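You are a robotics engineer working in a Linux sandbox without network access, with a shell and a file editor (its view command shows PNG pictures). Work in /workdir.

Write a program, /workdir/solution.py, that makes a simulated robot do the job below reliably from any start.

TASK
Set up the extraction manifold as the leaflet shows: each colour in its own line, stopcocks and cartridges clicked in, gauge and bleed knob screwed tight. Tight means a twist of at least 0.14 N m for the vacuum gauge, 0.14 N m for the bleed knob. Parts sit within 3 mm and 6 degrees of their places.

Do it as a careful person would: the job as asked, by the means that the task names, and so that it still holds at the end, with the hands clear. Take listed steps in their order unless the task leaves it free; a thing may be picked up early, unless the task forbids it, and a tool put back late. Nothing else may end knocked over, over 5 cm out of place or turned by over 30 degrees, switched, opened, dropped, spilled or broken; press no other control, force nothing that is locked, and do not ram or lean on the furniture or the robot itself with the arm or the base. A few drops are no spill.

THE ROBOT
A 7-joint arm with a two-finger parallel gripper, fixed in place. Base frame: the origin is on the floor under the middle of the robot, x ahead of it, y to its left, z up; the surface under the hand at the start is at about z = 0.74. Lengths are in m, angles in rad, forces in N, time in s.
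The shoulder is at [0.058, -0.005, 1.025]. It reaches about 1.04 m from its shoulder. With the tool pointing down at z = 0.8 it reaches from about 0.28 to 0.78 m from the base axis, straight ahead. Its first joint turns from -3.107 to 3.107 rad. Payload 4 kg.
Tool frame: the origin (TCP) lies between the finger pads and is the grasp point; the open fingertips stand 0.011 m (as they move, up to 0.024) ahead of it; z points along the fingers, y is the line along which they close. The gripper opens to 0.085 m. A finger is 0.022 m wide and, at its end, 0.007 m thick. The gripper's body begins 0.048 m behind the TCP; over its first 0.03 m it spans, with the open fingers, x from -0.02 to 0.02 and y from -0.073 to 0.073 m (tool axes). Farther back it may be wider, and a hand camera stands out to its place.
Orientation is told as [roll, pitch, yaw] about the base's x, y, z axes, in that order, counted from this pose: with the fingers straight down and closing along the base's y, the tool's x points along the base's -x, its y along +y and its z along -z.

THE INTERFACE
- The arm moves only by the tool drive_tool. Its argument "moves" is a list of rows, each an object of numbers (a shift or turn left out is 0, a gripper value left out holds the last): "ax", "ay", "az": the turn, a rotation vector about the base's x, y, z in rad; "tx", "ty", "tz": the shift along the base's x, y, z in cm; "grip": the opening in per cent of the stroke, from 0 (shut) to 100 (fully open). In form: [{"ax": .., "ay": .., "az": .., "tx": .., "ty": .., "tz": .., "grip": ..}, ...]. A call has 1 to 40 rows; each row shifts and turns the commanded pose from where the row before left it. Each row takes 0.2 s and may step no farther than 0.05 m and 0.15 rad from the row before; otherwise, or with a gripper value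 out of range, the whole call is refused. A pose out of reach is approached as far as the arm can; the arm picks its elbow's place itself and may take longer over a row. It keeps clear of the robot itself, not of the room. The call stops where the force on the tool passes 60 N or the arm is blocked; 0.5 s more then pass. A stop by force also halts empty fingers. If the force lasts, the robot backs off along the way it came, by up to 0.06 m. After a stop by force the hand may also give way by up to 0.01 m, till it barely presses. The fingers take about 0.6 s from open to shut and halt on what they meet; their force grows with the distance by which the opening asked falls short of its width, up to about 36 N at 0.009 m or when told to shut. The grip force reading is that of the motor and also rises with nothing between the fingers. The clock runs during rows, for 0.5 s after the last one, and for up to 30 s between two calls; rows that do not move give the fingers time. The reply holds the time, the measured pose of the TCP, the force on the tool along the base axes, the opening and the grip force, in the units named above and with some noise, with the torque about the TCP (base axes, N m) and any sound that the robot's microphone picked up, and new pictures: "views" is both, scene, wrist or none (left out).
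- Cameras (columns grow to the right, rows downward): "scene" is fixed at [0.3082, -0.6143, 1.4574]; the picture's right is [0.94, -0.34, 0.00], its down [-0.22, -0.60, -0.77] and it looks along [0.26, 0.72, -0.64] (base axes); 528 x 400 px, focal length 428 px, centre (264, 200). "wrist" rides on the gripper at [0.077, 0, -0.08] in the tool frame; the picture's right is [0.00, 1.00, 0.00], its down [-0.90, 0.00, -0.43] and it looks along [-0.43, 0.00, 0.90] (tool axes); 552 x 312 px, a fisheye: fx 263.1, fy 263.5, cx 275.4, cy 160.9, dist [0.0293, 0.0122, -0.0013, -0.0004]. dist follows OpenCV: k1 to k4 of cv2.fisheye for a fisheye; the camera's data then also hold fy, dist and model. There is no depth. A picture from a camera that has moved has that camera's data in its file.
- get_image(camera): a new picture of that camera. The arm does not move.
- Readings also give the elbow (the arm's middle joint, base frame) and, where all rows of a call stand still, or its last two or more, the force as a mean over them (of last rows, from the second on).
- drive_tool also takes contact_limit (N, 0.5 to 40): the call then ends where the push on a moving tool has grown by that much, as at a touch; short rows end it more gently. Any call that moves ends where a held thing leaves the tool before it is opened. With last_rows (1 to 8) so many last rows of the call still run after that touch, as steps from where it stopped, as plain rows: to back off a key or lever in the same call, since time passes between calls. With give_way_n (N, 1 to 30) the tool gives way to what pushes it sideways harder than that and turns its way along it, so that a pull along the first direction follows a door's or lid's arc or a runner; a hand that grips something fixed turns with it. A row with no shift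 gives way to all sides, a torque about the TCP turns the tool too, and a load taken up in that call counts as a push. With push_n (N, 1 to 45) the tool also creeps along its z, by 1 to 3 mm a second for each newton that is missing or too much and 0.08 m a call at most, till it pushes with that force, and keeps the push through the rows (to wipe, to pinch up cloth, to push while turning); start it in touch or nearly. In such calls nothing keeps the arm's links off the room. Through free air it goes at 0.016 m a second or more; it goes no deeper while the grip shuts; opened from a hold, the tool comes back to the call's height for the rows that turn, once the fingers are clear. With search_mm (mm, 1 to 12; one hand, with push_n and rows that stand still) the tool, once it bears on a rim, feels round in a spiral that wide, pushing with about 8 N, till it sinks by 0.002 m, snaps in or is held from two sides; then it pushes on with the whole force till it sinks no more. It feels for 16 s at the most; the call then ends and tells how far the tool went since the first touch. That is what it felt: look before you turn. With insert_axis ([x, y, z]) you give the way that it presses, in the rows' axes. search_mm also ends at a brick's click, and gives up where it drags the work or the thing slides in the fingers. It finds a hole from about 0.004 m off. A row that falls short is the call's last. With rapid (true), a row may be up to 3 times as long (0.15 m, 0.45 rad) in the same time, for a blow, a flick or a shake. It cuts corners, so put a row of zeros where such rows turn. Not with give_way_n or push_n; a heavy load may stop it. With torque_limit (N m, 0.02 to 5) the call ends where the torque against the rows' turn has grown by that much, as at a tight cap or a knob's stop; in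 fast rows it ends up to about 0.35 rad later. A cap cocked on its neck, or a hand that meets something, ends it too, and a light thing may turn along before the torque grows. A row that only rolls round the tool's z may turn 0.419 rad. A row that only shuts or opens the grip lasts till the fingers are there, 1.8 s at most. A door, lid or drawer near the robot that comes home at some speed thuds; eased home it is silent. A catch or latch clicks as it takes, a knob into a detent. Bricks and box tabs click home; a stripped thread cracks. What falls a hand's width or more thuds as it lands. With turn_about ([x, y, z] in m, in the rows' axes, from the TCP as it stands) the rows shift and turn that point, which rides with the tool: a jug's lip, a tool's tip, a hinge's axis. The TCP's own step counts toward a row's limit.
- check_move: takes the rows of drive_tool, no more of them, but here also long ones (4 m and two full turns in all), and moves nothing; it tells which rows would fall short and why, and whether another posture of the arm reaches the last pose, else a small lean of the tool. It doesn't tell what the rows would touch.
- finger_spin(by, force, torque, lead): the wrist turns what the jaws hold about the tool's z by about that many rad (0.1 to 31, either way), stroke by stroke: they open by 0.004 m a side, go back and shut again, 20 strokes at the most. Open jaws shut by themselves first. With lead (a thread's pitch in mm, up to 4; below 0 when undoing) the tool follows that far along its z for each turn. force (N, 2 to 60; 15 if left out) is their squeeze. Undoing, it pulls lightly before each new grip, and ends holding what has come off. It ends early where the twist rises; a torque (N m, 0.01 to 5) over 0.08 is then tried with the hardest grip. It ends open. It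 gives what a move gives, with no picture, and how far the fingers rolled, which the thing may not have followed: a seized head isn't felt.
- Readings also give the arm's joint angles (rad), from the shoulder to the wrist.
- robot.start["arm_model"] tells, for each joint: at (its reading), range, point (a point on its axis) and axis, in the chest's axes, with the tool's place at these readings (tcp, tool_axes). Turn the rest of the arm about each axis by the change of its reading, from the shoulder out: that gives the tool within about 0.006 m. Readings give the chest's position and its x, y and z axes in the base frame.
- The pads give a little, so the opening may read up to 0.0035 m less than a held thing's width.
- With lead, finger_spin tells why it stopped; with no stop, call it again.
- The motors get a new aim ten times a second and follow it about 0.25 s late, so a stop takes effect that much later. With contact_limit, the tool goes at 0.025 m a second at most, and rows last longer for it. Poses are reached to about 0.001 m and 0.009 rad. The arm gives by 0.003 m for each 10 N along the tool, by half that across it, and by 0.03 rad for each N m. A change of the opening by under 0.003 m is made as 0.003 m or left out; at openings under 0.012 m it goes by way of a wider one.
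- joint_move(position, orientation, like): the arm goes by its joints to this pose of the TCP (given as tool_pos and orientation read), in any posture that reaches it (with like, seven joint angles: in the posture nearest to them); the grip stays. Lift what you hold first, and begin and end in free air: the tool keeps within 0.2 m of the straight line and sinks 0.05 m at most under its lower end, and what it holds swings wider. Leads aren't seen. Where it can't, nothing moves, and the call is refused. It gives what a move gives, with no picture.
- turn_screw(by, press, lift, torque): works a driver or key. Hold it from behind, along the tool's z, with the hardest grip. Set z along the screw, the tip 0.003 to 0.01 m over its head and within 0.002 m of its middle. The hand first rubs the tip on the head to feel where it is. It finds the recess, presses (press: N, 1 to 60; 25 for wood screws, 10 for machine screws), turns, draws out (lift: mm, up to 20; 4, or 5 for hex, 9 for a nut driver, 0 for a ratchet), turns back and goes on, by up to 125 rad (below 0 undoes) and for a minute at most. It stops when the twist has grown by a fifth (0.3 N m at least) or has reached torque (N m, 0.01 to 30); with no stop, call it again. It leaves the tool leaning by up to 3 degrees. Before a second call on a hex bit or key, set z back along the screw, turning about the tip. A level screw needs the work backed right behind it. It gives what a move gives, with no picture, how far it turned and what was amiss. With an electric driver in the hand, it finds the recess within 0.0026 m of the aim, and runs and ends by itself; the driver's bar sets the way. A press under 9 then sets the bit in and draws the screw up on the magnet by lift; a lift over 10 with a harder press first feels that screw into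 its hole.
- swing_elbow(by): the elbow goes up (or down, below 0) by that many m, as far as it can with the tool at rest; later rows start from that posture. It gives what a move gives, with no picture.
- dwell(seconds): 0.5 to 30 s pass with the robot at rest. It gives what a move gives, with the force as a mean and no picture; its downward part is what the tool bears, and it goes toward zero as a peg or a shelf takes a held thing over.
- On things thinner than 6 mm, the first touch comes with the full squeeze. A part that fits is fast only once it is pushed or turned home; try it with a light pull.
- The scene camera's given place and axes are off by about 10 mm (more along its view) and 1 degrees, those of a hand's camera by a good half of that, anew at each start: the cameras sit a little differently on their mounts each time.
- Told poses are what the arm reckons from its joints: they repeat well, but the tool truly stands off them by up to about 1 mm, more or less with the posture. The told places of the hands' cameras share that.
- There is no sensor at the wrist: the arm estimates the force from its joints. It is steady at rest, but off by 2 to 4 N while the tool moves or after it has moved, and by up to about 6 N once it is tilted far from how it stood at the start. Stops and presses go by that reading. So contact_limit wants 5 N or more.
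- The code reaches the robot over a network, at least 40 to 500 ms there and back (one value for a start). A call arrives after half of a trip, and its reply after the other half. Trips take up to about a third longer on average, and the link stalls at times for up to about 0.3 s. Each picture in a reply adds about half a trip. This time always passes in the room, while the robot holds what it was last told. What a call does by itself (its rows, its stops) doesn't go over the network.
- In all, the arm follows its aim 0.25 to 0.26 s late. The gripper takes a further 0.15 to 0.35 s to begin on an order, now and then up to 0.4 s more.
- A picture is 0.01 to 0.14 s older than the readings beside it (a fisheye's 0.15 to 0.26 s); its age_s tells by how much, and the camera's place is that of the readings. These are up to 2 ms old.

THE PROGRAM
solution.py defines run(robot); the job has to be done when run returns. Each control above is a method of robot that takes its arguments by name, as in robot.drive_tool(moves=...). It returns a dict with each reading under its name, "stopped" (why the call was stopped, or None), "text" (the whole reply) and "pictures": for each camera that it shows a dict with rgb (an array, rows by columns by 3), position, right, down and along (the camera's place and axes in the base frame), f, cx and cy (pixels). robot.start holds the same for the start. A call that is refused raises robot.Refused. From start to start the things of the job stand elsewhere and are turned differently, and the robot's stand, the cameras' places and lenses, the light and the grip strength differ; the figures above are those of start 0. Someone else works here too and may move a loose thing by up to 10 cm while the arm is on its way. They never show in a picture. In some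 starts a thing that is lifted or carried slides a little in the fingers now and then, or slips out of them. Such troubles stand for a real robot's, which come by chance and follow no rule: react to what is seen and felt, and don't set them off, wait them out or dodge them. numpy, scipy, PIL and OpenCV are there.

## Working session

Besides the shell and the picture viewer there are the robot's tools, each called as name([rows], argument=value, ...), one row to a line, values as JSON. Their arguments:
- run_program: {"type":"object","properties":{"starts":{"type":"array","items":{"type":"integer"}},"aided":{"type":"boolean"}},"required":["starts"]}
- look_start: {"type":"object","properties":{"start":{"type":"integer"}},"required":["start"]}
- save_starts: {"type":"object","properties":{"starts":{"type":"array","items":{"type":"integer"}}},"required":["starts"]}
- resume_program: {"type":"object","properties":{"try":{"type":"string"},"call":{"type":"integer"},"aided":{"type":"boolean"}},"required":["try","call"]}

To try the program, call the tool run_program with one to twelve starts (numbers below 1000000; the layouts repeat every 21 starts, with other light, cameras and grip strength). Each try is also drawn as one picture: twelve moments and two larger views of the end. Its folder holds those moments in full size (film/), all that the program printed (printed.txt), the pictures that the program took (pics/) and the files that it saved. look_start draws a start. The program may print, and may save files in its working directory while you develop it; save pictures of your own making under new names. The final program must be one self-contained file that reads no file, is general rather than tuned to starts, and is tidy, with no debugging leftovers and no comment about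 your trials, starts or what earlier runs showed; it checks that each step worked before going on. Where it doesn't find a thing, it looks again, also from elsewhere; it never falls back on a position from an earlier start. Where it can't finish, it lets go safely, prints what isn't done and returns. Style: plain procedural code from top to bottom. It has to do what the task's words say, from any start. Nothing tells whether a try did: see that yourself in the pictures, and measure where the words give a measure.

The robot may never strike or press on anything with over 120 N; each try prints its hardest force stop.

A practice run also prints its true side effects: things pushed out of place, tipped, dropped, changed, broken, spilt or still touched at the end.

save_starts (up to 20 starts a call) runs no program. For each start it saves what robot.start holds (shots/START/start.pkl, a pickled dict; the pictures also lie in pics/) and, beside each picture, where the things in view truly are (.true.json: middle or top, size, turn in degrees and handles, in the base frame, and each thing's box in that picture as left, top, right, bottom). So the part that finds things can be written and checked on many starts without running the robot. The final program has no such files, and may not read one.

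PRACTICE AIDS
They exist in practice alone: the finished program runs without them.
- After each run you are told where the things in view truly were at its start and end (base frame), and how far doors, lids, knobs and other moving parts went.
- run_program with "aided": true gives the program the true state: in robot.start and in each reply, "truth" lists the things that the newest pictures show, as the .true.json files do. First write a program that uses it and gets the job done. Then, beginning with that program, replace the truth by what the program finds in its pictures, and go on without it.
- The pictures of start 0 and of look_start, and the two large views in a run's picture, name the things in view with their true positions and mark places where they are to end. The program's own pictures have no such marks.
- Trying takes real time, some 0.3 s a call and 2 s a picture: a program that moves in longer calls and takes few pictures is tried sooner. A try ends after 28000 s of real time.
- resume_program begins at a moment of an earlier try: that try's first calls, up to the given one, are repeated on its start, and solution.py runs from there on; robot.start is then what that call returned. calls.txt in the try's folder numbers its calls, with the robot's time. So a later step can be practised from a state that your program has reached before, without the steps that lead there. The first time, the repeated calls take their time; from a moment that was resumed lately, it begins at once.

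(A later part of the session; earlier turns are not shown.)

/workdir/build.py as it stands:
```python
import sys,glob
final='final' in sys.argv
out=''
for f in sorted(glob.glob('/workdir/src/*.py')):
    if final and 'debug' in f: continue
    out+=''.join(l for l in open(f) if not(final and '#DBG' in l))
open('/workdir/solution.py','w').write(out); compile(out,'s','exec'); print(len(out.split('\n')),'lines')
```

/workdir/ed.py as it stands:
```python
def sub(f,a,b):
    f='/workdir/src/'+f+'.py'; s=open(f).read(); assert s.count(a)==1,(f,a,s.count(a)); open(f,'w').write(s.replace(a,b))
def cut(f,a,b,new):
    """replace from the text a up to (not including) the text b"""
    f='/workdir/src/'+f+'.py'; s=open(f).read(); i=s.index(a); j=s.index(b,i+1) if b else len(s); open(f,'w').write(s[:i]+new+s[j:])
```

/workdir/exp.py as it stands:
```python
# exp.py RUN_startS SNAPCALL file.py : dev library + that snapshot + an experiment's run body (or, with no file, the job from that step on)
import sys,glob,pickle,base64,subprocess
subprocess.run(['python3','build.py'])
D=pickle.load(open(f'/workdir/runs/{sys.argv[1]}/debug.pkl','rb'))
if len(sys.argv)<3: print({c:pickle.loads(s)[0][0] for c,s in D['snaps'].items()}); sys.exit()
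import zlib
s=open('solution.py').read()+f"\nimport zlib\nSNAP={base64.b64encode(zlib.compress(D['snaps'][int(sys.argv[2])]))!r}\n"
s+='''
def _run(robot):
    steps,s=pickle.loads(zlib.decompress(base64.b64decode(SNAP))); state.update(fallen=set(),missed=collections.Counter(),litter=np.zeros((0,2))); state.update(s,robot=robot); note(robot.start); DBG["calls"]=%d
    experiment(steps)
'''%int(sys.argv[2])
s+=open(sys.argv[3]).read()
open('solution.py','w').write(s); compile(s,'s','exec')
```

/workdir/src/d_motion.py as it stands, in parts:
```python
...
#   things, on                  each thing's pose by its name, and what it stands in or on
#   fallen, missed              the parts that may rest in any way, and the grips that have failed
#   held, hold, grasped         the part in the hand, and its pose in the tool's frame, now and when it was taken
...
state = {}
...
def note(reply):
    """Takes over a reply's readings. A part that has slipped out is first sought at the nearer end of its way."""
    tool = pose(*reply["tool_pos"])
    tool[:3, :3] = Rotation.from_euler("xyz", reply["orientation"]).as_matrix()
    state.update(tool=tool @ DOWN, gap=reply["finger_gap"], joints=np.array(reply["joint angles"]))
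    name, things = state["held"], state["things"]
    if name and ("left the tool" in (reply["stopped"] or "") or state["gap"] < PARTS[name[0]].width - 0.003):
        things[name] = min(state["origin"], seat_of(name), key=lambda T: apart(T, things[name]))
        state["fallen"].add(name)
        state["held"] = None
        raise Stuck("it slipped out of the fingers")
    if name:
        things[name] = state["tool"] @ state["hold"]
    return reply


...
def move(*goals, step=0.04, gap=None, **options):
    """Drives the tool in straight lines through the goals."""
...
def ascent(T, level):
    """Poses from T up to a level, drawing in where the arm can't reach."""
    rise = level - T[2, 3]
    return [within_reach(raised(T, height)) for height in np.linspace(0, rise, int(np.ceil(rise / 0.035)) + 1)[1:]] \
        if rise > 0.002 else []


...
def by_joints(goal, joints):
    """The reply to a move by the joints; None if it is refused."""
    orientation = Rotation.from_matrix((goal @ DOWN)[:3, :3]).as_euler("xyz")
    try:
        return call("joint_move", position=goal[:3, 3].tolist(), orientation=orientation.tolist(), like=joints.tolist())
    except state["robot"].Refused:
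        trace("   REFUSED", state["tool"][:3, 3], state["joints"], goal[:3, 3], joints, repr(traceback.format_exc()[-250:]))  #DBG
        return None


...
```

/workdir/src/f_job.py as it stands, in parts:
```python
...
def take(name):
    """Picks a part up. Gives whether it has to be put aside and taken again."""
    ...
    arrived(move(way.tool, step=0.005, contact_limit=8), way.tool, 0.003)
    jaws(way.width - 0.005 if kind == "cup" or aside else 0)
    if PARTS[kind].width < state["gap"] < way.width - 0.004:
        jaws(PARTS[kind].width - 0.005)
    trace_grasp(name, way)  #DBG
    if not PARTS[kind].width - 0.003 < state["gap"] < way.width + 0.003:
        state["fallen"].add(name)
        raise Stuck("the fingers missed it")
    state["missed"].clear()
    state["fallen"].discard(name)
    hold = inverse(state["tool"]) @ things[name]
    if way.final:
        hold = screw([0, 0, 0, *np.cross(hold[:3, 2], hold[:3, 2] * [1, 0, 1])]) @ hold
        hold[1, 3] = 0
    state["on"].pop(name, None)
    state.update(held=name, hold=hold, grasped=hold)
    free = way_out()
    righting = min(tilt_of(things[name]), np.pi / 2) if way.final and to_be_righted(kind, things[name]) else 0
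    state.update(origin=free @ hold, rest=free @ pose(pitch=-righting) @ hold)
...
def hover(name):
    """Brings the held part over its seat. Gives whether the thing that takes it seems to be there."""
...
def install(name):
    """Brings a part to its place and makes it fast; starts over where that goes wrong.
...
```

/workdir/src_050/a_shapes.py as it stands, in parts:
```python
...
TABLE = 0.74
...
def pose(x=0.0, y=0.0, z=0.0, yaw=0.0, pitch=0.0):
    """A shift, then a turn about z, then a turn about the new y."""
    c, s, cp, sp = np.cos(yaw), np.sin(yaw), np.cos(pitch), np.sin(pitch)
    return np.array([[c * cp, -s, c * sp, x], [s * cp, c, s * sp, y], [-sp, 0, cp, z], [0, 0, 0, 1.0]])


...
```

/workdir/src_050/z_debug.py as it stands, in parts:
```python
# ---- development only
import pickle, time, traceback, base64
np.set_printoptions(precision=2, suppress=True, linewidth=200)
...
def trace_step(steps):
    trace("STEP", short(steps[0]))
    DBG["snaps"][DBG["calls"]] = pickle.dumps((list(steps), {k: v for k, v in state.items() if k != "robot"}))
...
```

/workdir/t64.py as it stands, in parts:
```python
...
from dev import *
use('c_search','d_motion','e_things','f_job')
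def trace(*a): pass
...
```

```bash
cd /workdir && cat src/a_shapes.py
```

```text
"""Sets up the extraction manifold as its leaflet shows.

Every thing is described by a few cylinders and boxes. The same description serves to find
it in the hand camera's pictures (by fitting its edges) and to keep the hand clear of it.
Poses are 4 x 4 matrices; a part's origin is the middle of its foot, its z points up.
"""
import collections
import functools
import heapq
import itertools

import cv2
import numpy as np
from numpy.linalg import inv as inverse
from scipy.spatial.transform import Rotation

TABLE = 0.74
UP = np.array([0.0, 0.0, 1.0])

# What a surface looks like. Where two meet, the earlier one tells what edge to look for.
RED, YELLOW, GREEN, BLUE, BRASS, TINTED, DARK, BRIGHT, PALE, PLAIN, GLASS = range(11)
COLOURS = ("red", "yellow", "green", "blue")
HUES = ((0, 24), (46, 24), (130, 55), (220, 40), (42, 30))  # middle and half width, degrees
LINES = (-0.072, -0.032, 0.032, 0.072)              # along the chamber, in the colours' order
STUDS = {"bleed knob": (0.1603, -0.036), "gauge": (0.1603, 0.032)}
SLOTS = (-0.069, -0.023, 0.023, 0.069)              # along the rack and the holder
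ROWS = {"tube": 0.024, "cartridge": -0.024}         # across the rack
HEIGHT = {"tube": 0.080, "cartridge": 0.070, "stopcock": 0.035, "cup": 0.048, "gauge": 0.028, "bleed knob": 0.025}

# How wide a part is where it is held, how far over its foot the fingertips stand, what it goes into,
# how far over that thing's foot it comes to rest by its own weight, and how deep it has entered by then.
Part = collections.namedtuple("Part", "width level host height depth")
PARTS = {"carrier": Part(0.018, 0.066, "chamber", 0.011, 0.097),
         "tube": Part(0.0158, 0.064, "carrier", 0.006, 0.037),
         "lid": Part(0.022, 0.023, "chamber", 0.101, 0.007),
         "bleed knob": Part(0.0266, 0.012, "chamber", 0.0897, 0.001),
         "gauge": Part(0.0392, 0.013, "chamber", 0.085, 0.0055),
         "stopcock": Part(0.0117, 0.0265, "lid", 0.022, 0.005),
         "cartridge": Part(0.0158, 0.051, "lid", 0.048, 0.008),
         "cup": Part(0.0281, 0.028, "lid", 0.104, 0.014)}

# A thing's name is its kind and, if it has one, its line. These are the leaflet's steps.
STEPS = ([("carrier",)] + [("tube", line) for line in range(4)] + [("lid",), ("bleed knob",), ("gauge",)]
         + [(kind, line) for kind in ("stopcock", "cartridge", "cup") for line in range(4)])


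class Stuck(Exception):
    """A step that can't be done."""


class Lost(Stuck):
    """A thing that can't be found anywhere."""


# ---------------------------------------------------------------- poses

def pose(x=0.0, y=0.0, z=0.0, yaw=0.0, pitch=0.0):
    """A shift, then a turn about z, then a turn about the new y."""
    c, s, cp, sp = np.cos(yaw), np.sin(yaw), np.cos(pitch), np.sin(pitch)
    return np.array([[c * cp, -s, c * sp, x], [s * cp, c, s * sp, y], [-sp, 0, cp, z], [0, 0, 0, 1.0]])


def screw(step):
    """The pose of a shift (step[:3]) and a rotation vector (step[3:])."""
    T = pose(*step[:3])
    T[:3, :3] = cv2.Rodrigues(np.array(step[3:], float))[0]
    return T


def unscrew(T):
    return np.r_[T[:3, 3], Rotation.from_matrix(T[:3, :3]).as_rotvec()]


def apply(T, points):
    return np.asarray(points) @ T[:3, :3].T + T[:3, 3]


def raised(T, height):
    return pose(z=height) @ T


def yaw_of(T):
    """The turn about the vertical, told by the y axis, which leaning leaves level."""
    return np.arctan2(-T[0, 1], T[1, 1])


def wrap(angle):
    return (angle + np.pi) % (2 * np.pi) - np.pi


def apart(A, B):
    return np.linalg.norm(A[:3, 3] - B[:3, 3])


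# ---------------------------------------------------------------- shapes

def cylinder(radius, z0, z1, look, x=0.0, y=0.0, frame=np.eye(4)):
    """A piece is its frame, its half sizes, whether it is round, and its look."""
    return frame @ pose(x, y, (z0 + z1) / 2), np.array([radius, radius, (z1 - z0) / 2]), True, look


def disc(radius, z, look, x=0.0, y=0.0):
    return cylinder(radius, z - 0.0001, z + 0.0001, look, x, y)


def box(x0, x1, y0, y1, z0, z1, look, frame=np.eye(4)):
    low, high = np.array([x0, y0, z0]), np.array([x1, y1, z1])
    return frame @ pose(*(low + high) / 2), abs(high - low) / 2, False, look


def solids(pieces):
    """A shape: the pieces as one array for each of their four entries."""
    return tuple(np.array(column) for column in zip(*pieces))


def placed(shape, T):
    return (T @ shape[0],) + shape[1:]


def grown(shape, margin):
    return (shape[0], shape[1] + margin) + shape[2:]


def joined(shapes):
    return tuple(np.concatenate(column) for column in zip(*shapes))


def picked(shape, which):
    return tuple(column[which] for column in shape)


@functools.lru_cache(None)
def shape_of(kind, colour=None):
    """A thing's pieces in its own frame."""
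    lines = list(enumerate(LINES))
    along_x, along_y = pose(pitch=np.pi / 2), pose(yaw=np.pi / 2, pitch=np.pi / 2)
    if kind == "chamber":
        pieces = [box(-.108, .108, s * .0365, s * .0445, 0, .108, GLASS) for s in (-1, 1)]
        pieces += [box(s * .100, s * .108, -.0445, .0445, 0, .108, GLASS) for s in (-1, 1)]
        pieces += [disc(.007, .0005, DARK, s * .0952, t * .0321) for s in (-1, 1) for t in (-1, 1)]
        pieces += [box(x - .014, x + .014, -.0447, -.0446, .0158, .0273, c) for c, x in lines]
        pieces += [box(-.09, .09, -.0445, -.044, .013, .030, PLAIN)]
        pieces += [cylinder(.004, .0805, .0905, BRASS, *xy) for xy in STUDS.values()]
        pieces += [box(.150, .171, -.0495, .045, .0626, .0805, BRASS),
                   cylinder(.005, .108, .150, BRASS, frame=pose(z=.0715) @ along_x),
                   cylinder(.004, .045, .069, BRASS, frame=pose(.1603, 0, .0715) @ along_y),
                   cylinder(.005, 0, .0626, BRASS, .1603, 0)]
    elif kind == "carrier":
        pieces = [box(-.0985, .0985, -.0345, .0345, 0, .006, PLAIN),
                  box(-.0985, .0985, -.018, .018, .006, .0422, PLAIN),
                  cylinder(.006, .0422, .068, PLAIN), cylinder(.009, .068, .086, PLAIN)]
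        pieces += [disc(.0157, .0424, c, x) for c, x in lines] + [disc(.0103, .0425, PLAIN, x) for x in LINES]
    elif kind == "lid":
        pieces = [box(-.098, .098, -.0345, .0345, 0, .007, PLAIN), box(-.112, .112, -.048, .048, .007, .0181, PLAIN),
                  box(-.1115, .1115, -.0478, .0478, .0181, .0183, BRIGHT),
                  cylinder(.007, .0184, .025, DARK), cylinder(.011, .025, .040, DARK)]
        for c, x in lines:
            pieces += [disc(.0143, .0184, c, x), cylinder(.0062, .0185, .027, PALE, x), disc(.0022, .027, DARK, x)]
    elif kind == "tube":
        pieces = [cylinder(.0075, 0, .0525, PLAIN), cylinder(.008, .0525, .0783, colour),
                  cylinder(.0082, .0783, .080, BRIGHT), disc(.0066, .080, PLAIN)]
    elif kind == "cartridge":
        pieces = [cylinder(.002, 0, .008, PALE), cylinder(.0068, .008, .0325, PALE),
                  cylinder(.0082, .0325, .062, colour), cylinder(.0081, .062, .0697, PALE),
                  cylinder(.0081, .0697, .070, BRIGHT), disc(.0058, .070, PLAIN)]
    elif kind == "stopcock":
        pieces = [cylinder(.002, 0, .008, PALE), cylinder(.0068, .008, .0248, colour),
                  cylinder(.006, .0248, .035, PALE), cylinder(.003, -.0115, 0, PALE, frame=pose(z=.0165) @ along_y),
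                  box(-.002, .002, -.014, -.0115, .0095, .0235, colour), disc(.0022, .035, PLAIN)]
    elif kind == "cup":
        pieces = [cylinder(.005, 0, .014, PALE), cylinder(.010, .014, .020, PALE), cylinder(.0144, .020, .0474, PALE),
                  disc(.0147, .0475, BRIGHT), disc(.0126, .0476, PLAIN)]
    elif kind == "gauge":
        pieces = [cylinder(.010, 0, .0125, PLAIN), cylinder(.0195, .0123, .025, DARK),
                  cylinder(.0199, .025, .0279, PALE), disc(.0182, .028, BRIGHT), disc(.0019, .0283, DARK)]
    elif kind == "bleed knob":
        pieces = [cylinder(.010, 0, .0135, BRASS), cylinder(.0135, .0135, .0253, BRASS)]
    elif kind == "holder":
        pieces = [box(-.089, .089, -.044, .044, 0, .0179, PLAIN)]
        pieces += [disc(r, .018, DARK, x, y) for x in SLOTS for y, r in ((-.024, .003), (.024, .0066))]
    elif kind == "rack":
        pieces = [box(-.089, .089, -.044, .044, 0, .034, PLAIN)]
    elif kind == "full rack":
        pieces = [box(-.089, .089, -.044, .044, 0, .034, PLAIN)]
        for x in SLOTS:
            pieces += [cylinder(.008, .0565, .0825, TINTED, x, ROWS["tube"]),
                       disc(.0078, .0826, PLAIN, x, ROWS["tube"]),
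                       cylinder(.008, .036, .0665, TINTED, x, ROWS["cartridge"]),
                       cylinder(.0079, .0665, .074, BRIGHT, x, ROWS["cartridge"])]
    elif kind == "leaflet":
        sheet = pose(z=.003, pitch=0.52)
        pieces = [box(0, .001, -.2115, .2115, 0, .297, BRIGHT, sheet), box(.002, .16, -.21, .21, 0, .002, PLAIN)]
        pieces += [cylinder(.0085, -.0002, 0, c, frame=sheet @ pose(0, -.081 - .586 * x, .0425) @ along_x)
                   for c, x in lines]
    else:   # the neighbour's apparatus: two bottles in a tray, beside white cases
        pieces = [box(-.035, .032, -.097, .036, 0, .019, BLUE), box(-.166, -.054, -.11, .02, 0, .0495, PLAIN),
                  box(-.166, -.054, -.11, .02, .0495, .05, BRIGHT), box(-.166, .122, -.4, -.115, 0, .055, PLAIN)]
        for colour, y in ((RED, 0), (BLUE, -.0615)):
            pieces += [cylinder(.028, .019, .122, PLAIN, 0, y), cylinder(.0135, .124, .141, colour, 0, y)]
    return solids(pieces)


def surface(frame, half, is_round, spacing):
    """Points all over a piece."""
    ticks = [np.linspace(-h, h, int(np.ceil(2 * h / spacing)) + 1) for h in half]
    points = np.stack(np.meshgrid(*ticks), -1).reshape(-1, 3)
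    points = points[(abs(points) > half - 1e-9).any(1)]
    if is_round:
        points[:, :2] *= (abs(points[:, :2]).max(1) / (np.hypot(*points[:, :2].T) + 1e-12))[:, None]
    return apply(frame, points)


def distances(shape, points, most=0.04):
    """How far each point lies outside the shape, up to most."""
    frames, halves, rounds, _ = shape
    centres, extents = frames[:, :3, 3], np.einsum("pij,pj->pi", abs(frames[:, :3, :3]), halves) + most
    near = np.flatnonzero(((centres + extents > points.min(0)) & (centres - extents < points.max(0))).all(1))
    point, piece = np.nonzero((abs(points[:, None] - centres[near]) < extents[near]).all(2))
    piece = near[piece]
    local = np.einsum("ni,nij->nj", points[point] - centres[piece], frames[piece, :3, :3])
    out, radial = abs(local) - halves[piece], np.hypot(local[:, 0], local[:, 1]) - halves[piece, 0]
    out[rounds[piece], 0], out[rounds[piece], 1] = radial[rounds[piece]], -1
    least = np.full(len(points), most)
    np.minimum.at(least, point, np.linalg.norm(np.maximum(out, 0), axis=1) + np.minimum(out.max(1), 0))
    return least


def cast(shape, eye, targets):
    """The piece that each ray from the eye meets first (-1: none), and where (1: at the target)."""
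    frames, halves, rounds, _ = shape
    start = np.einsum("pi,pij->pj", eye - frames[:, :3, 3], frames[:, :3, :3])
    way = ((targets - eye) @ frames[:, :3, :3]) + 1e-12
    start, halves = start[:, None], halves[:, None]
    one, other = (-halves - start) / way, (halves - start) / way
    enter, leave = np.minimum(one, other).max(2), np.maximum(one, other).min(2)
    a, b = (way[..., :2] ** 2).sum(2), (way * start)[..., :2].sum(2)
    square = b * b - a * ((start[..., :2] ** 2).sum(2) - halves[..., 0] ** 2)
    root = np.sqrt(np.maximum(square, 0))
    enter[rounds] = np.maximum(enter, (-b - root) / a)[rounds]
    leave[rounds] = np.where(square > 0, np.minimum(leave, (root - b) / a), -1)[rounds]
    enter[(enter > leave) | (enter < 0)] = np.inf
    depth = enter.min(0)
    return np.where(np.isfinite(depth), enter.argmin(0), -1), depth


def outlines(shape, eye):
    """Points along the pieces' edges as the eye sees them, with tangents and their piece.

    Glass has none, nor has a print that is seen edge on.
    """
    found = []
    for i, (frame, half, is_round, look) in enumerate(zip(*shape)):
        local_eye = apply(inverse(frame), eye)
        if look == GLASS or half.min() < 0.0003 and abs(local_eye[half.argmin()]) < 0.25 * np.linalg.norm(local_eye):
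            continue
        spacing = 0.012 * np.linalg.norm(local_eye)
        levels = (half[2],) if half[2] < 0.0005 else (half[2], -half[2])
        strokes = []
        if is_round:
            count = int(np.clip(6.3 * half[0] / spacing, 8, 32))
            turn = np.arange(count) * 2 * np.pi / count
            c, s, zero = np.cos(turn), np.sin(turn), np.zeros(count)
            for z in levels:
                found.append((apply(frame, np.c_[half[0] * c, half[0] * s, zero + z]),
                              np.c_[-s, c, zero] @ frame[:3, :3].T, np.full(count, i)))
            spread = np.arccos(half[0] / max(half[0], np.hypot(*local_eye[:2])))
            for side in np.arctan2(local_eye[1], local_eye[0]) + np.array([-spread, spread]):
                strokes.append(((half[0] * np.cos(side), half[0] * np.sin(side), 0), 2))
        else:
            for s in (-1, 1):
                strokes += [((0, s * half[1], z), 0) for z in levels] + [((s * half[0], 0, z), 1) for z in levels]
                strokes += [((s * half[0], t * half[1], 0), 2) for t in (-1, 1)]
        for middle, axis in strokes:
            count = int(min(2 * half[axis] / spacing, 14))
            if count:
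                steps = ((np.arange(count) + 0.5) / count * 2 - 1)[:, None] * half[axis] * np.eye(3)[axis]
                found.append((apply(frame, middle + steps), np.tile(frame[:3, axis], (count, 1)), np.full(count, i)))
    return joined(found)


def edges(shape, eye):
    """The edges that show: points, a step across each, and the look that the step leaves."""
    points, tangents, owner = outlines(shape, eye)
    across = np.cross(tangents, points - eye)
    across *= 0.0003 / (np.linalg.norm(across, axis=1)[:, None] + 1e-12)
    opaque = np.flatnonzero(shape[3] != GLASS)
    piece, depth = cast(picked(shape, opaque), eye, np.r_[points - across, points + across])
    piece, depth = np.where(piece < 0, -1, opaque[piece]).reshape(2, -1), depth.reshape(2, -1)
    looks = np.where(piece < 0, PLAIN, shape[3][piece])
    own = piece == owner
    shows = (own[0] != own[1]) & (np.where(own[0], depth[1], depth[0]) > 0.985) & (looks[0] != looks[1])
    across[looks[1] < looks[0]] *= -1
    return points[shows], across[shows], looks.min(0)[shows]


# ---------------------------------------------------------------- the hand

OPEN = 0.0853
CAMERA = np.array([0.077, 0.0, -0.08])
SIGHT = np.array([-0.432, 0.0, 0.902])


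def fingertip(gap):
    """How far the fingertips stand ahead of the TCP."""
    return np.sqrt(0.0575 ** 2 - (0.037 - (OPEN - gap) / 2) ** 2) - 0.033


def fingers(gap):
    """The fingers in the tool's frame."""
    tip, pieces = fingertip(gap), []
    for width, thickness, front, back in ((.011, .008, 0, .018), (.011, .013, .018, .041), (.0175, .033, .041, .060),
                                          (.020, .033, .060, .080), (.014, .052, .060, .080)):
        outer = min(gap / 2 + thickness, 0.075)
        pieces += [box(-width, width, side * gap / 2, side * outer, tip - back, tip - front, PLAIN) for side in (-1, 1)]
    return solids(pieces)


@functools.lru_cache(None)
def hand(gap):
    """Fingers, palm, camera and wrist in the tool's frame, as points with a margin each (x, y, z, margin)."""
    pieces = [(piece, 0.007 if i < 4 else 0.011) for i, piece in enumerate(zip(*fingers(gap)))]
    span = 0.063 + 0.11 * gap
    pieces += [(box(-.014, .014, -span, span, -.1, -.05, PLAIN), 0.012),
               (box(-.02, .02, -.045, .045, -.1, -.05, PLAIN), 0.014),
               (box(.03, .10, -.04, .04, -.14, -.065, PLAIN), 0.016),
               (cylinder(.045, -.36, -.09, PLAIN), 0.024)]
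    return np.concatenate([np.insert(surface(*piece[:3], spacing), 3, max(spacing - 0.009, 0) / 2, axis=1)
                           for piece, spacing in pieces])
```

```bash
cd /workdir && cat > e1.py <<'EOF'
from ed import *
sub('f_job','''    state["missed"].clear()
    state["fallen"].discard(name)
''','''    if aside:
        state["missed"].clear()
    state["fallen"].discard(name)
''')
sub('d_motion','''        state["fallen"].add(name)
        state["held"] = None
''','''        state["fallen"].add(name)
        state["missed"].clear()
        state["held"] = None
''')
sub('d_motion','''the grips that have failed''','''the grips that were tried in vain''')
EOF
python3 e1.py && cat > x1.py <<'EOF'
def experiment(steps):
    trace("steps", steps)
    name=steps[0]
    state["things"][name]=pose(0.443,-0.203,TABLE+0.0142,np.radians(114),np.pi/2)@pose(z=-0.024)
    state["fallen"].add(name)
    trace("at",state["tool"][:3,3],state["joints"],state["gap"])
    for name in steps:
        trace_step([name]); install(name)
    move(*ascent(state["tool"], max(state["tool"][2, 3] + 0.03, 1.15)))
EOF
python3 exp.py 052_start3012; python3 exp.py 052_start3012 727 x1.py; tail -30 runs/057_start3012/log.txt | cut -c1-250
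```

```text
1975 lines
{57: ('chamber',), 63: ('carrier',), 93: ('tube', 0), 122: ('tube', 1), 153: ('tube', 2), 182: ('tube', 3), 211: ('lid',), 238: ('bleed knob',), 267: ('gauge',), 293: ('stopcock', 0), 348: ('stopcock', 1), 425: ('stopcock', 2), 500: ('stopcock', 3), 576: ('cartridge', 0), 599: ('cartridge', 1), 624: ('cartridge', 2), 648: ('cartridge', 3), 673: ('cup', 0), 700: ('cup', 1), 727: ('cup', 2), 751: ('cup', 3)}
1975 linestail: cannot open 'runs/057_start3012/log.txt' for reading: No such file or directory
```

resume_program(try="051_start3012", call=791, aided=true)

```text
start 3012: the program ran to its end; ended at 2472 s after 74 calls; force stops 0; side effects: none; picture: runs/059_start3012/film.png
truly, at the start (base frame, m): glass vacuum chamber middle [0.6, 0.111, 0.794], turned -86.0 degrees; tube carrier middle [0.461, 0.4, 0.783], turned 119.0 degrees; chamber lid middle [0.363, 0.16, 0.76], turned 83.0 degrees; collection tube middle [0.7, 0.367, 0.784], turned -74.0 degrees; sample cup middle [0.472, 0.211, 0.764], turned -10.0 degrees; collection tube middle [0.675, 0.456, 0.784], turned -74.0 degrees; sample cup middle [0.466, 0.029, 0.764], turned 34.0 degrees; collection tube middle [0.712, 0.323, 0.784], turned -74.0 degrees; sample cup middle [0.654, -0.189, 0.764], turned -175.0 degrees; collection tube middle [0.687, 0.412, 0.784], turned -74.0 degrees; sample cup middle [0.415, -0.15, 0.764], turned -173.0 degrees; stopcock middle [0.416, -0.067, 0.746], turned 155.0 degrees; sorbent cartridge middle [0.666, 0.31, 0.779], turned -74.0 degrees; stopcock middle [0.486, -0.052, 0.746], turned 76.0 degrees; sorbent cartridge middle [0.654, 0.354, 0.779], turned -74.0 degrees; stopcock middle [0.656, -0.259, 0.746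], turned 91.0 degrees
truly, at the end (base frame, m): glass vacuum chamber middle [0.599, 0.111, 0.794], turned -86.0 degrees; tube carrier middle [0.587, 0.14, 0.794], turned -86.0 degrees; chamber lid middle [0.589, 0.142, 0.861], turned -87.0 degrees; sample cup middle [0.587, 0.174, 0.942], turned -85.0 degrees; sample cup middle [0.594, 0.07, 0.969], turned -127.0 degrees; sample cup middle [0.586, 0.214, 0.969], turned -113.0 degrees; sample cup middle [0.591, 0.111, 0.969], turned 166.0 degrees; stopcock middle [0.581, 0.214, 0.879], turned -86.0 degrees; sorbent cartridge middle [0.585, 0.214, 0.924], turned -130.0 degrees; stopcock middle [0.612, 0.172, 0.866], turned 22.0 degrees; sorbent cartridge middle [0.587, 0.174, 0.897], turned -86.0 degrees; stopcock middle [0.587, 0.11, 0.879], turned -88.0 degrees; sorbent cartridge middle [0.591, 0.11, 0.924], turned -71.0 degrees; stopcock middle [0.59, 0.07, 0.879], turned -86.0 degrees; sorbent cartridge middle [0.593, 0.07, 0.924], turned -42.0 degrees; vacuum gauge middle [0.63, -0.016, 0.836], turned 154.0 degrees
```

```bash
cd /workdir && cut -c1-330 runs/059_start3012/log.txt
```

```text
[727 2304s cpu0] steps [('cup', 2), ('cup', 3)]
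[727 2304s cpu0] at [ 0.43 -0.21  0.83] [-0.59  0.54 -0.03  1.96 -0.12  0.59  1.07] 0.045
[727 2304s cpu0] STEP cup2
[731 2320s cpu1]   confirm #0 cup2 0.64 d -5.6,-0.4,-0.1 r 0.1,0.1,-1.0 T:-0.2,-0.3,-0.8 tilt90
[731 2320s cpu2]   confirm #1 cup2 0.62 d -0.1,0.3,0.1 r -0.2,-0.1,-0.1 T:-0.3,-0.0,-0.8 tilt90
[731 2320s cpu2] grip ('cup', 2) (0, False)
[736 2332s cpu2]   recheck #2 cup2 0.62 d -0.3,-0.1,-0.1 r 0.0,-0.0,0.0 T:-0.5,-0.2,-0.9 tilt90
[740 2338s cpu2]   grasp cup2 gap 0.0285 force 19.000 off [-0.27  0.34 -0.56]
[751 2373s cpu3]   hold #3 cup2 0.32 d 0.6,-0.5,-0.9 r -0.8,-0.9,-0.0 T:-0.2,-0.4,0.1
[753 2376s cpu3]   hold #4 cup2 0.31 d -0.9,-0.2,-3.7 r -0.1,-0.1,-0.0 T:-0.6,-0.4,-2.4 tilt1
[755 2380s cpu3]   seat cup2 left 12.0 F [0.6, -1.1, 2.8] touch
[758 2383s cpu3]   hold #5 cup2 0.41 d -0.0,-0.5,-3.6 r -0.6,-0.7,-0.0 T:0.1,-0.3,-2.2
[760 2389s cpu3]   seat cup2 left -2.1 F [0.5, -1.0, 1.9] touch
[766 2400s cpu3]   recheck #6 lid 0.86 d 1.0,0.9,-0.2 r 0.0,-0.0,-0.1 T:0.1,-0.6,0.3 0.7deg
[766 2400s cpu3]   sits #7 cup2 0.55 d -0.2,0.8,-0.9 r 0.0,-0.0,0.0 T:-0.1,-0.7,-0.9 tilt1
[766 2400s cpu3] STEP cup3
[771 2415s cpu4]   confirm #8 cup3 0.77 d -0.1,0.7,0.0 r 0.0,0.0,0.0 T:0.5,-0.1,0.0
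[771 2415s cpu4]   confirm #9 cup3 0.80 d 0.0,-0.2,0.0 r 0.0,0.0,0.0 T:0.6,-0.3,0.0
[771 2415s cpu4] grip ('cup', 3) (4, False)
[774 2429s cpu4]   recheck #10 cup3 0.76 d -0.1,-0.1,-0.1 r 0.0,0.0,-0.0 T:0.5,-0.4,-0.1
[778 2435s cpu4]   grasp cup3 gap 0.0289 force 19.400 off [-0.09 -0.03  0.42]
[783 2452s cpu4]   recheck #11 lid 0.88 d 0.0,-0.5,-0.1 r -0.0,-0.0,-0.0 T:0.1,-1.1,0.4 0.6deg
[783 2452s cpu5]   hold #12 cup3 0.63 d 0.4,-0.3,0.4 r -0.1,0.1,-0.0 T:0.7,-0.3,0.6 tilt1
[785 2455s cpu5]   recheck #13 lid 0.87 d -0.1,0.2,-0.1 r -0.0,-0.0,-0.0 T:0.0,-0.9,0.4 0.6deg
[785 2455s cpu5]   hold #14 cup3 0.61 d 0.4,-0.2,0.3 r -0.1,0.0,-0.0 T:0.5,-0.7,0.4
[787 2461s cpu5]   seat cup3 left 0.5 F [0.9, 1.4, 2.6] touch
[791 2470s cpu5]   recheck #15 lid 0.90 d 0.1,-0.0,-0.1 r 0.0,0.0,-0.0 T:0.2,-0.9,0.4 0.6deg
[791 2470s cpu5]   sits #16 cup3 0.56 d -0.1,0.1,-0.5 r 0.0,0.0,0.0 T:-0.5,-0.6,-0.5
[792 2472s cpu5] END pics 13
```

```bash
cd /workdir && cat > e1.py <<'EOF'
from ed import *
sub('d_motion','''repr(traceback.format_exc()[-250:]))''','''repr(str(sys.exc_info()[1])[:400]))''')
sub('z_debug','import pickle, time,','import sys, pickle, time,')
EOF
python3 e1.py && cat > x1.py <<'EOF'
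def experiment(steps):
    name=steps[0]
    state["things"][name]=pose(0.443,-0.203,TABLE+0.0142,np.radians(114),np.pi/2)@pose(z=-0.024)
    state["fallen"].add(name)
    take(name)
    trace("at",state["tool"][:3,3],state["joints"],state["gap"])
    hover(name)
EOF
python3 exp.py 052_start3012 727 x1.py; grep -h -B1 -A1 REFUSED runs/05[2-8]*/log.txt | head; grep -c REFUSED runs/04*/log.txt | grep -v ":0"
```

```text
1975 lines
[91 308s cpu68]   grasp stopcock0 gap 0.0353 force 21.600 off [-0.77 -0.08 -0.22]
[93 313s cpu70]    REFUSED [ 0.65 -0.04  1.04] [-0.39  0.48  0.06  1.54 -0.92  1.04  1.71] [ 0.53 -0.29  1.04] [-0.16  0.48  0.    1.54  0.87  1.15 -1.8 ]
[105 348s cpu70]   confirm #43 chamber 0.42 d 0.3,-0.1,0.0 r 0.0,0.0,0.1 T:-1.1,-1.4,0.0 0.4deg
--
[357 1077s cpu101]   grasp gauge gap 0.0397 force 21.300 off [ 0.3  -0.65 -0.01]
[359 1080s cpu102]    REFUSED [ 0.32 -0.    0.92] [ 0.43  0.29  0.13  2.08  0.29  1.13 -2.58] [0.41 0.07 0.92] [-0.16  0.37  0.    1.95 -0.5   1.04  2.22]
[370 1114s cpu102]   confirm #113 gauge 0.52 d 0.3,-1.3,0.0 r -0.0,-0.0,0.0 
--
[407 1263s cpu105]   grasp stopcock0 gap 0.0115 force 36.900 off [ 0.31 -0.75  0.19]
[409 1266s cpu105]    REFUSED [ 0.51 -0.31  0.99] [-0.9   0.35  0.04  1.95  1.97 -0.68 -1.32] [0.62 0.02 0.99] [-0.31  0.43  0.    1.82 -1.09  0.79 -1.29]
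runs/040_start49/log.txt:1
runs/042_start1008/log.txt:2
runs/042_start1009/log.txt:2
runs/042_start1011/log.txt:1
runs/042_start1012/log.txt:1
runs/042_start1016/log.txt:3
runs/042_start1017/log.txt:17
runs/042_start1019/log.txt:1
runs/042_start1020/log.txt:4
runs/042_start1022/log.txt:2
runs/042_start1024/log.txt:1
runs/042_start1025/log.txt:1
runs/042_start1026/log.txt:4
runs/049_start1017/log.txt:1
runs/049_start2012/log.txt:2
runs/049_start2021/log.txt:18
runs/049_start2032/log.txt:1
runs/049_start2044/log.txt:1
runs/049_start2047/log.txt:1
runs/049_start2064/log.txt:1
runs/049_start2091/log.txt:3
runs/049_start2095/log.txt:1
runs/049_start2102/log.txt:4
runs/049_start2118/log.txt:2
```

resume_program(try="051_start3012", call=791, aided=true)

```text
start 3012: the program ran to its end; ended at 2373 s after 33 calls; force stops 0; side effects: spe cup is still touched; picture: runs/060_start3012/film.png
truly, at the start (base frame, m): glass vacuum chamber middle [0.6, 0.111, 0.794], turned -86.0 degrees; tube carrier middle [0.461, 0.4, 0.783], turned 119.0 degrees; chamber lid middle [0.363, 0.16, 0.76], turned 83.0 degrees; collection tube middle [0.7, 0.367, 0.784], turned -74.0 degrees; sample cup middle [0.472, 0.211, 0.764], turned -10.0 degrees; collection tube middle [0.675, 0.456, 0.784], turned -74.0 degrees; sample cup middle [0.466, 0.029, 0.764], turned 34.0 degrees; collection tube middle [0.712, 0.323, 0.784], turned -74.0 degrees; sample cup middle [0.654, -0.189, 0.764], turned -175.0 degrees; collection tube middle [0.687, 0.412, 0.784], turned -74.0 degrees; sample cup middle [0.415, -0.15, 0.764], turned -173.0 degrees; stopcock middle [0.416, -0.067, 0.746], turned 155.0 degrees; sorbent cartridge middle [0.666, 0.31, 0.779], turned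 -74.0 degrees; stopcock middle [0.486, -0.052, 0.746], turned 76.0 degrees; sorbent cartridge middle [0.654, 0.354, 0.779], turned -74.0 degrees; stopcock middle [0.656, -0.259, 0.746], turned 91.0 degrees
truly, at the end (base frame, m): glass vacuum chamber middle [0.599, 0.111, 0.794], turned -86.0 degrees; tube carrier middle [0.587, 0.14, 0.794], turned -86.0 degrees; chamber lid middle [0.589, 0.142, 0.861], turned -87.0 degrees; sample cup middle [0.587, 0.174, 0.942], turned -85.0 degrees; sample cup middle [0.466, 0.029, 0.764], turned 34.0 degrees; sample cup middle [0.586, 0.214, 0.969], turned -113.0 degrees; sample cup middle [0.59, 0.108, 1.012], turned 165.0 degrees; stopcock middle [0.581, 0.214, 0.879], turned -86.0 degrees; sorbent cartridge middle [0.585, 0.214, 0.924], turned -130.0 degrees; stopcock middle [0.612, 0.172, 0.866], turned 22.0 degrees; sorbent cartridge middle [0.587, 0.174, 0.897], turned -86.0 degrees; stopcock middle [0.587, 0.11, 0.879], turned -88.0 degrees; sorbent cartridge middle [0.592, 0.111, 0.924], turned -71.0 degrees; stopcock middle [0.59, 0.07, 0.879], turned -86.0 degrees; sorbent cartridge middle [0.594, 0.07, 0.924], turned -42.0 degrees; vacuum gauge middle [0.63, -0.016, 0.836], turned 154.0 degrees
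```

```bash
cd /workdir && cut -c1-530 runs/060_start3012/log.txt
```

```text
[731 2320s cpu1]   confirm #0 cup2 0.66 d -5.6,-0.5,0.0 r -0.0,-0.0,-1.0 T:-0.2,-0.4,-0.8 tilt90
[731 2320s cpu2]   confirm #1 cup2 0.58 d -0.1,0.3,0.2 r -0.3,-0.1,0.0 T:-0.3,-0.1,-0.8 tilt90
[731 2320s cpu2] grip ('cup', 2) (0, False)
[736 2332s cpu2]   recheck #2 cup2 0.56 d -0.2,-0.1,-0.2 r 0.0,-0.0,0.0 T:-0.5,-0.2,-1.0 tilt90
[740 2338s cpu2]   grasp cup2 gap 0.0289 force 20.300 off [ 0.36 -0.32 -0.92]
[741 2340s cpu2] at [ 0.43 -0.19  0.82] [ 0.07  0.68  0.04  2.39 -1.27 -0.74  0.08] 0.029
[742 2342s cpu2]    REFUSED [ 0.43 -0.19  1.02] [-0.01  0.12 -0.06  2.17 -2.08 -0.87  1.2 ] [0.59 0.1  1.03] [-0.22  0.68  0.    1.23 -0.75  1.53 -1.12] 'it found no way there; nothing moved'
[742 2342s cpu2]    REFUSED [ 0.43 -0.19  1.02] [-0.01  0.12 -0.06  2.17 -2.08 -0.87  1.2 ] [0.62 0.04 1.01] [-0.08  0.4   0.02  1.7  -1.01  0.51 -0.52] 'it found no way there; nothing moved'
[742 2342s cpu2]    REFUSED [ 0.43 -0.19  1.02] [-0.01  0.12 -0.06  2.17 -2.08 -0.87  1.2 ] [ 0.56 -0.06  1.01] [-0.    0.26  0.03  1.94 -1.14  0.   -0.22] 'it found no way there; nothing moved'
[742 2342s cpu2]    REFUSED [ 0.43 -0.19  1.02] [-0.01  0.12 -0.06  2.17 -2.08 -0.87  1.2 ] [ 0.52 -0.11  1.01] [ 0.03  0.2   0.03  2.03 -1.19 -0.2  -0.1 ] 'it found no way there; nothing moved'
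[745 2355s cpu2]    REFUSED [ 0.56 -0.06  1.01] [-0.97  0.25 -0.86  2.31 -0.12 -0.27 -1.03] [0.62 0.04 1.01] [-0.08  0.4   0.02  1.7  -1.01  0.51 -0.52] 'it found no way there; nothing moved'
[745 2355s cpu2]    REFUSED [ 0.56 -0.06  1.01] [-0.97  0.25 -0.86  2.31 -0.12 -0.27 -1.03] [0.6  0.   1.01] [-0.05  0.34  0.02  1.8  -1.06  0.31 -0.4 ] 'it found no way there; nothing moved'
[745 2355s cpu2]    REFUSED [ 0.56 -0.06  1.01] [-0.97  0.25 -0.86  2.31 -0.12 -0.27 -1.03] [ 0.59 -0.02  1.01] [-0.03  0.31  0.02  1.84 -1.09  0.21 -0.34] 'it found no way there; nothing moved'
[746 2357s cpu2]    REFUSED [ 0.58 -0.04  1.01] [-0.96  0.3  -0.9   2.24 -0.12 -0.2  -1.06] [ 0.59 -0.02  1.01] [-0.03  0.31  0.02  1.84 -1.09  0.21 -0.34] 'it found no way there; nothing moved'
[747 2359s cpu2]    REFUSED [ 0.59 -0.02  1.01] [-0.98  0.36 -0.96  2.17 -0.11 -0.12 -1.08] [0.6  0.   1.01] [-0.05  0.34  0.02  1.8  -1.06  0.31 -0.4 ] 'it found no way there; nothing moved'
[751 2373s cpu3]   hold #3 cup2 0.37 d -2.7,0.1,-0.8 r 0.4,3.8,0.0 T:-0.7,-0.2,0.6 tilt1
[751 2373s cpu3] END pics 4
```

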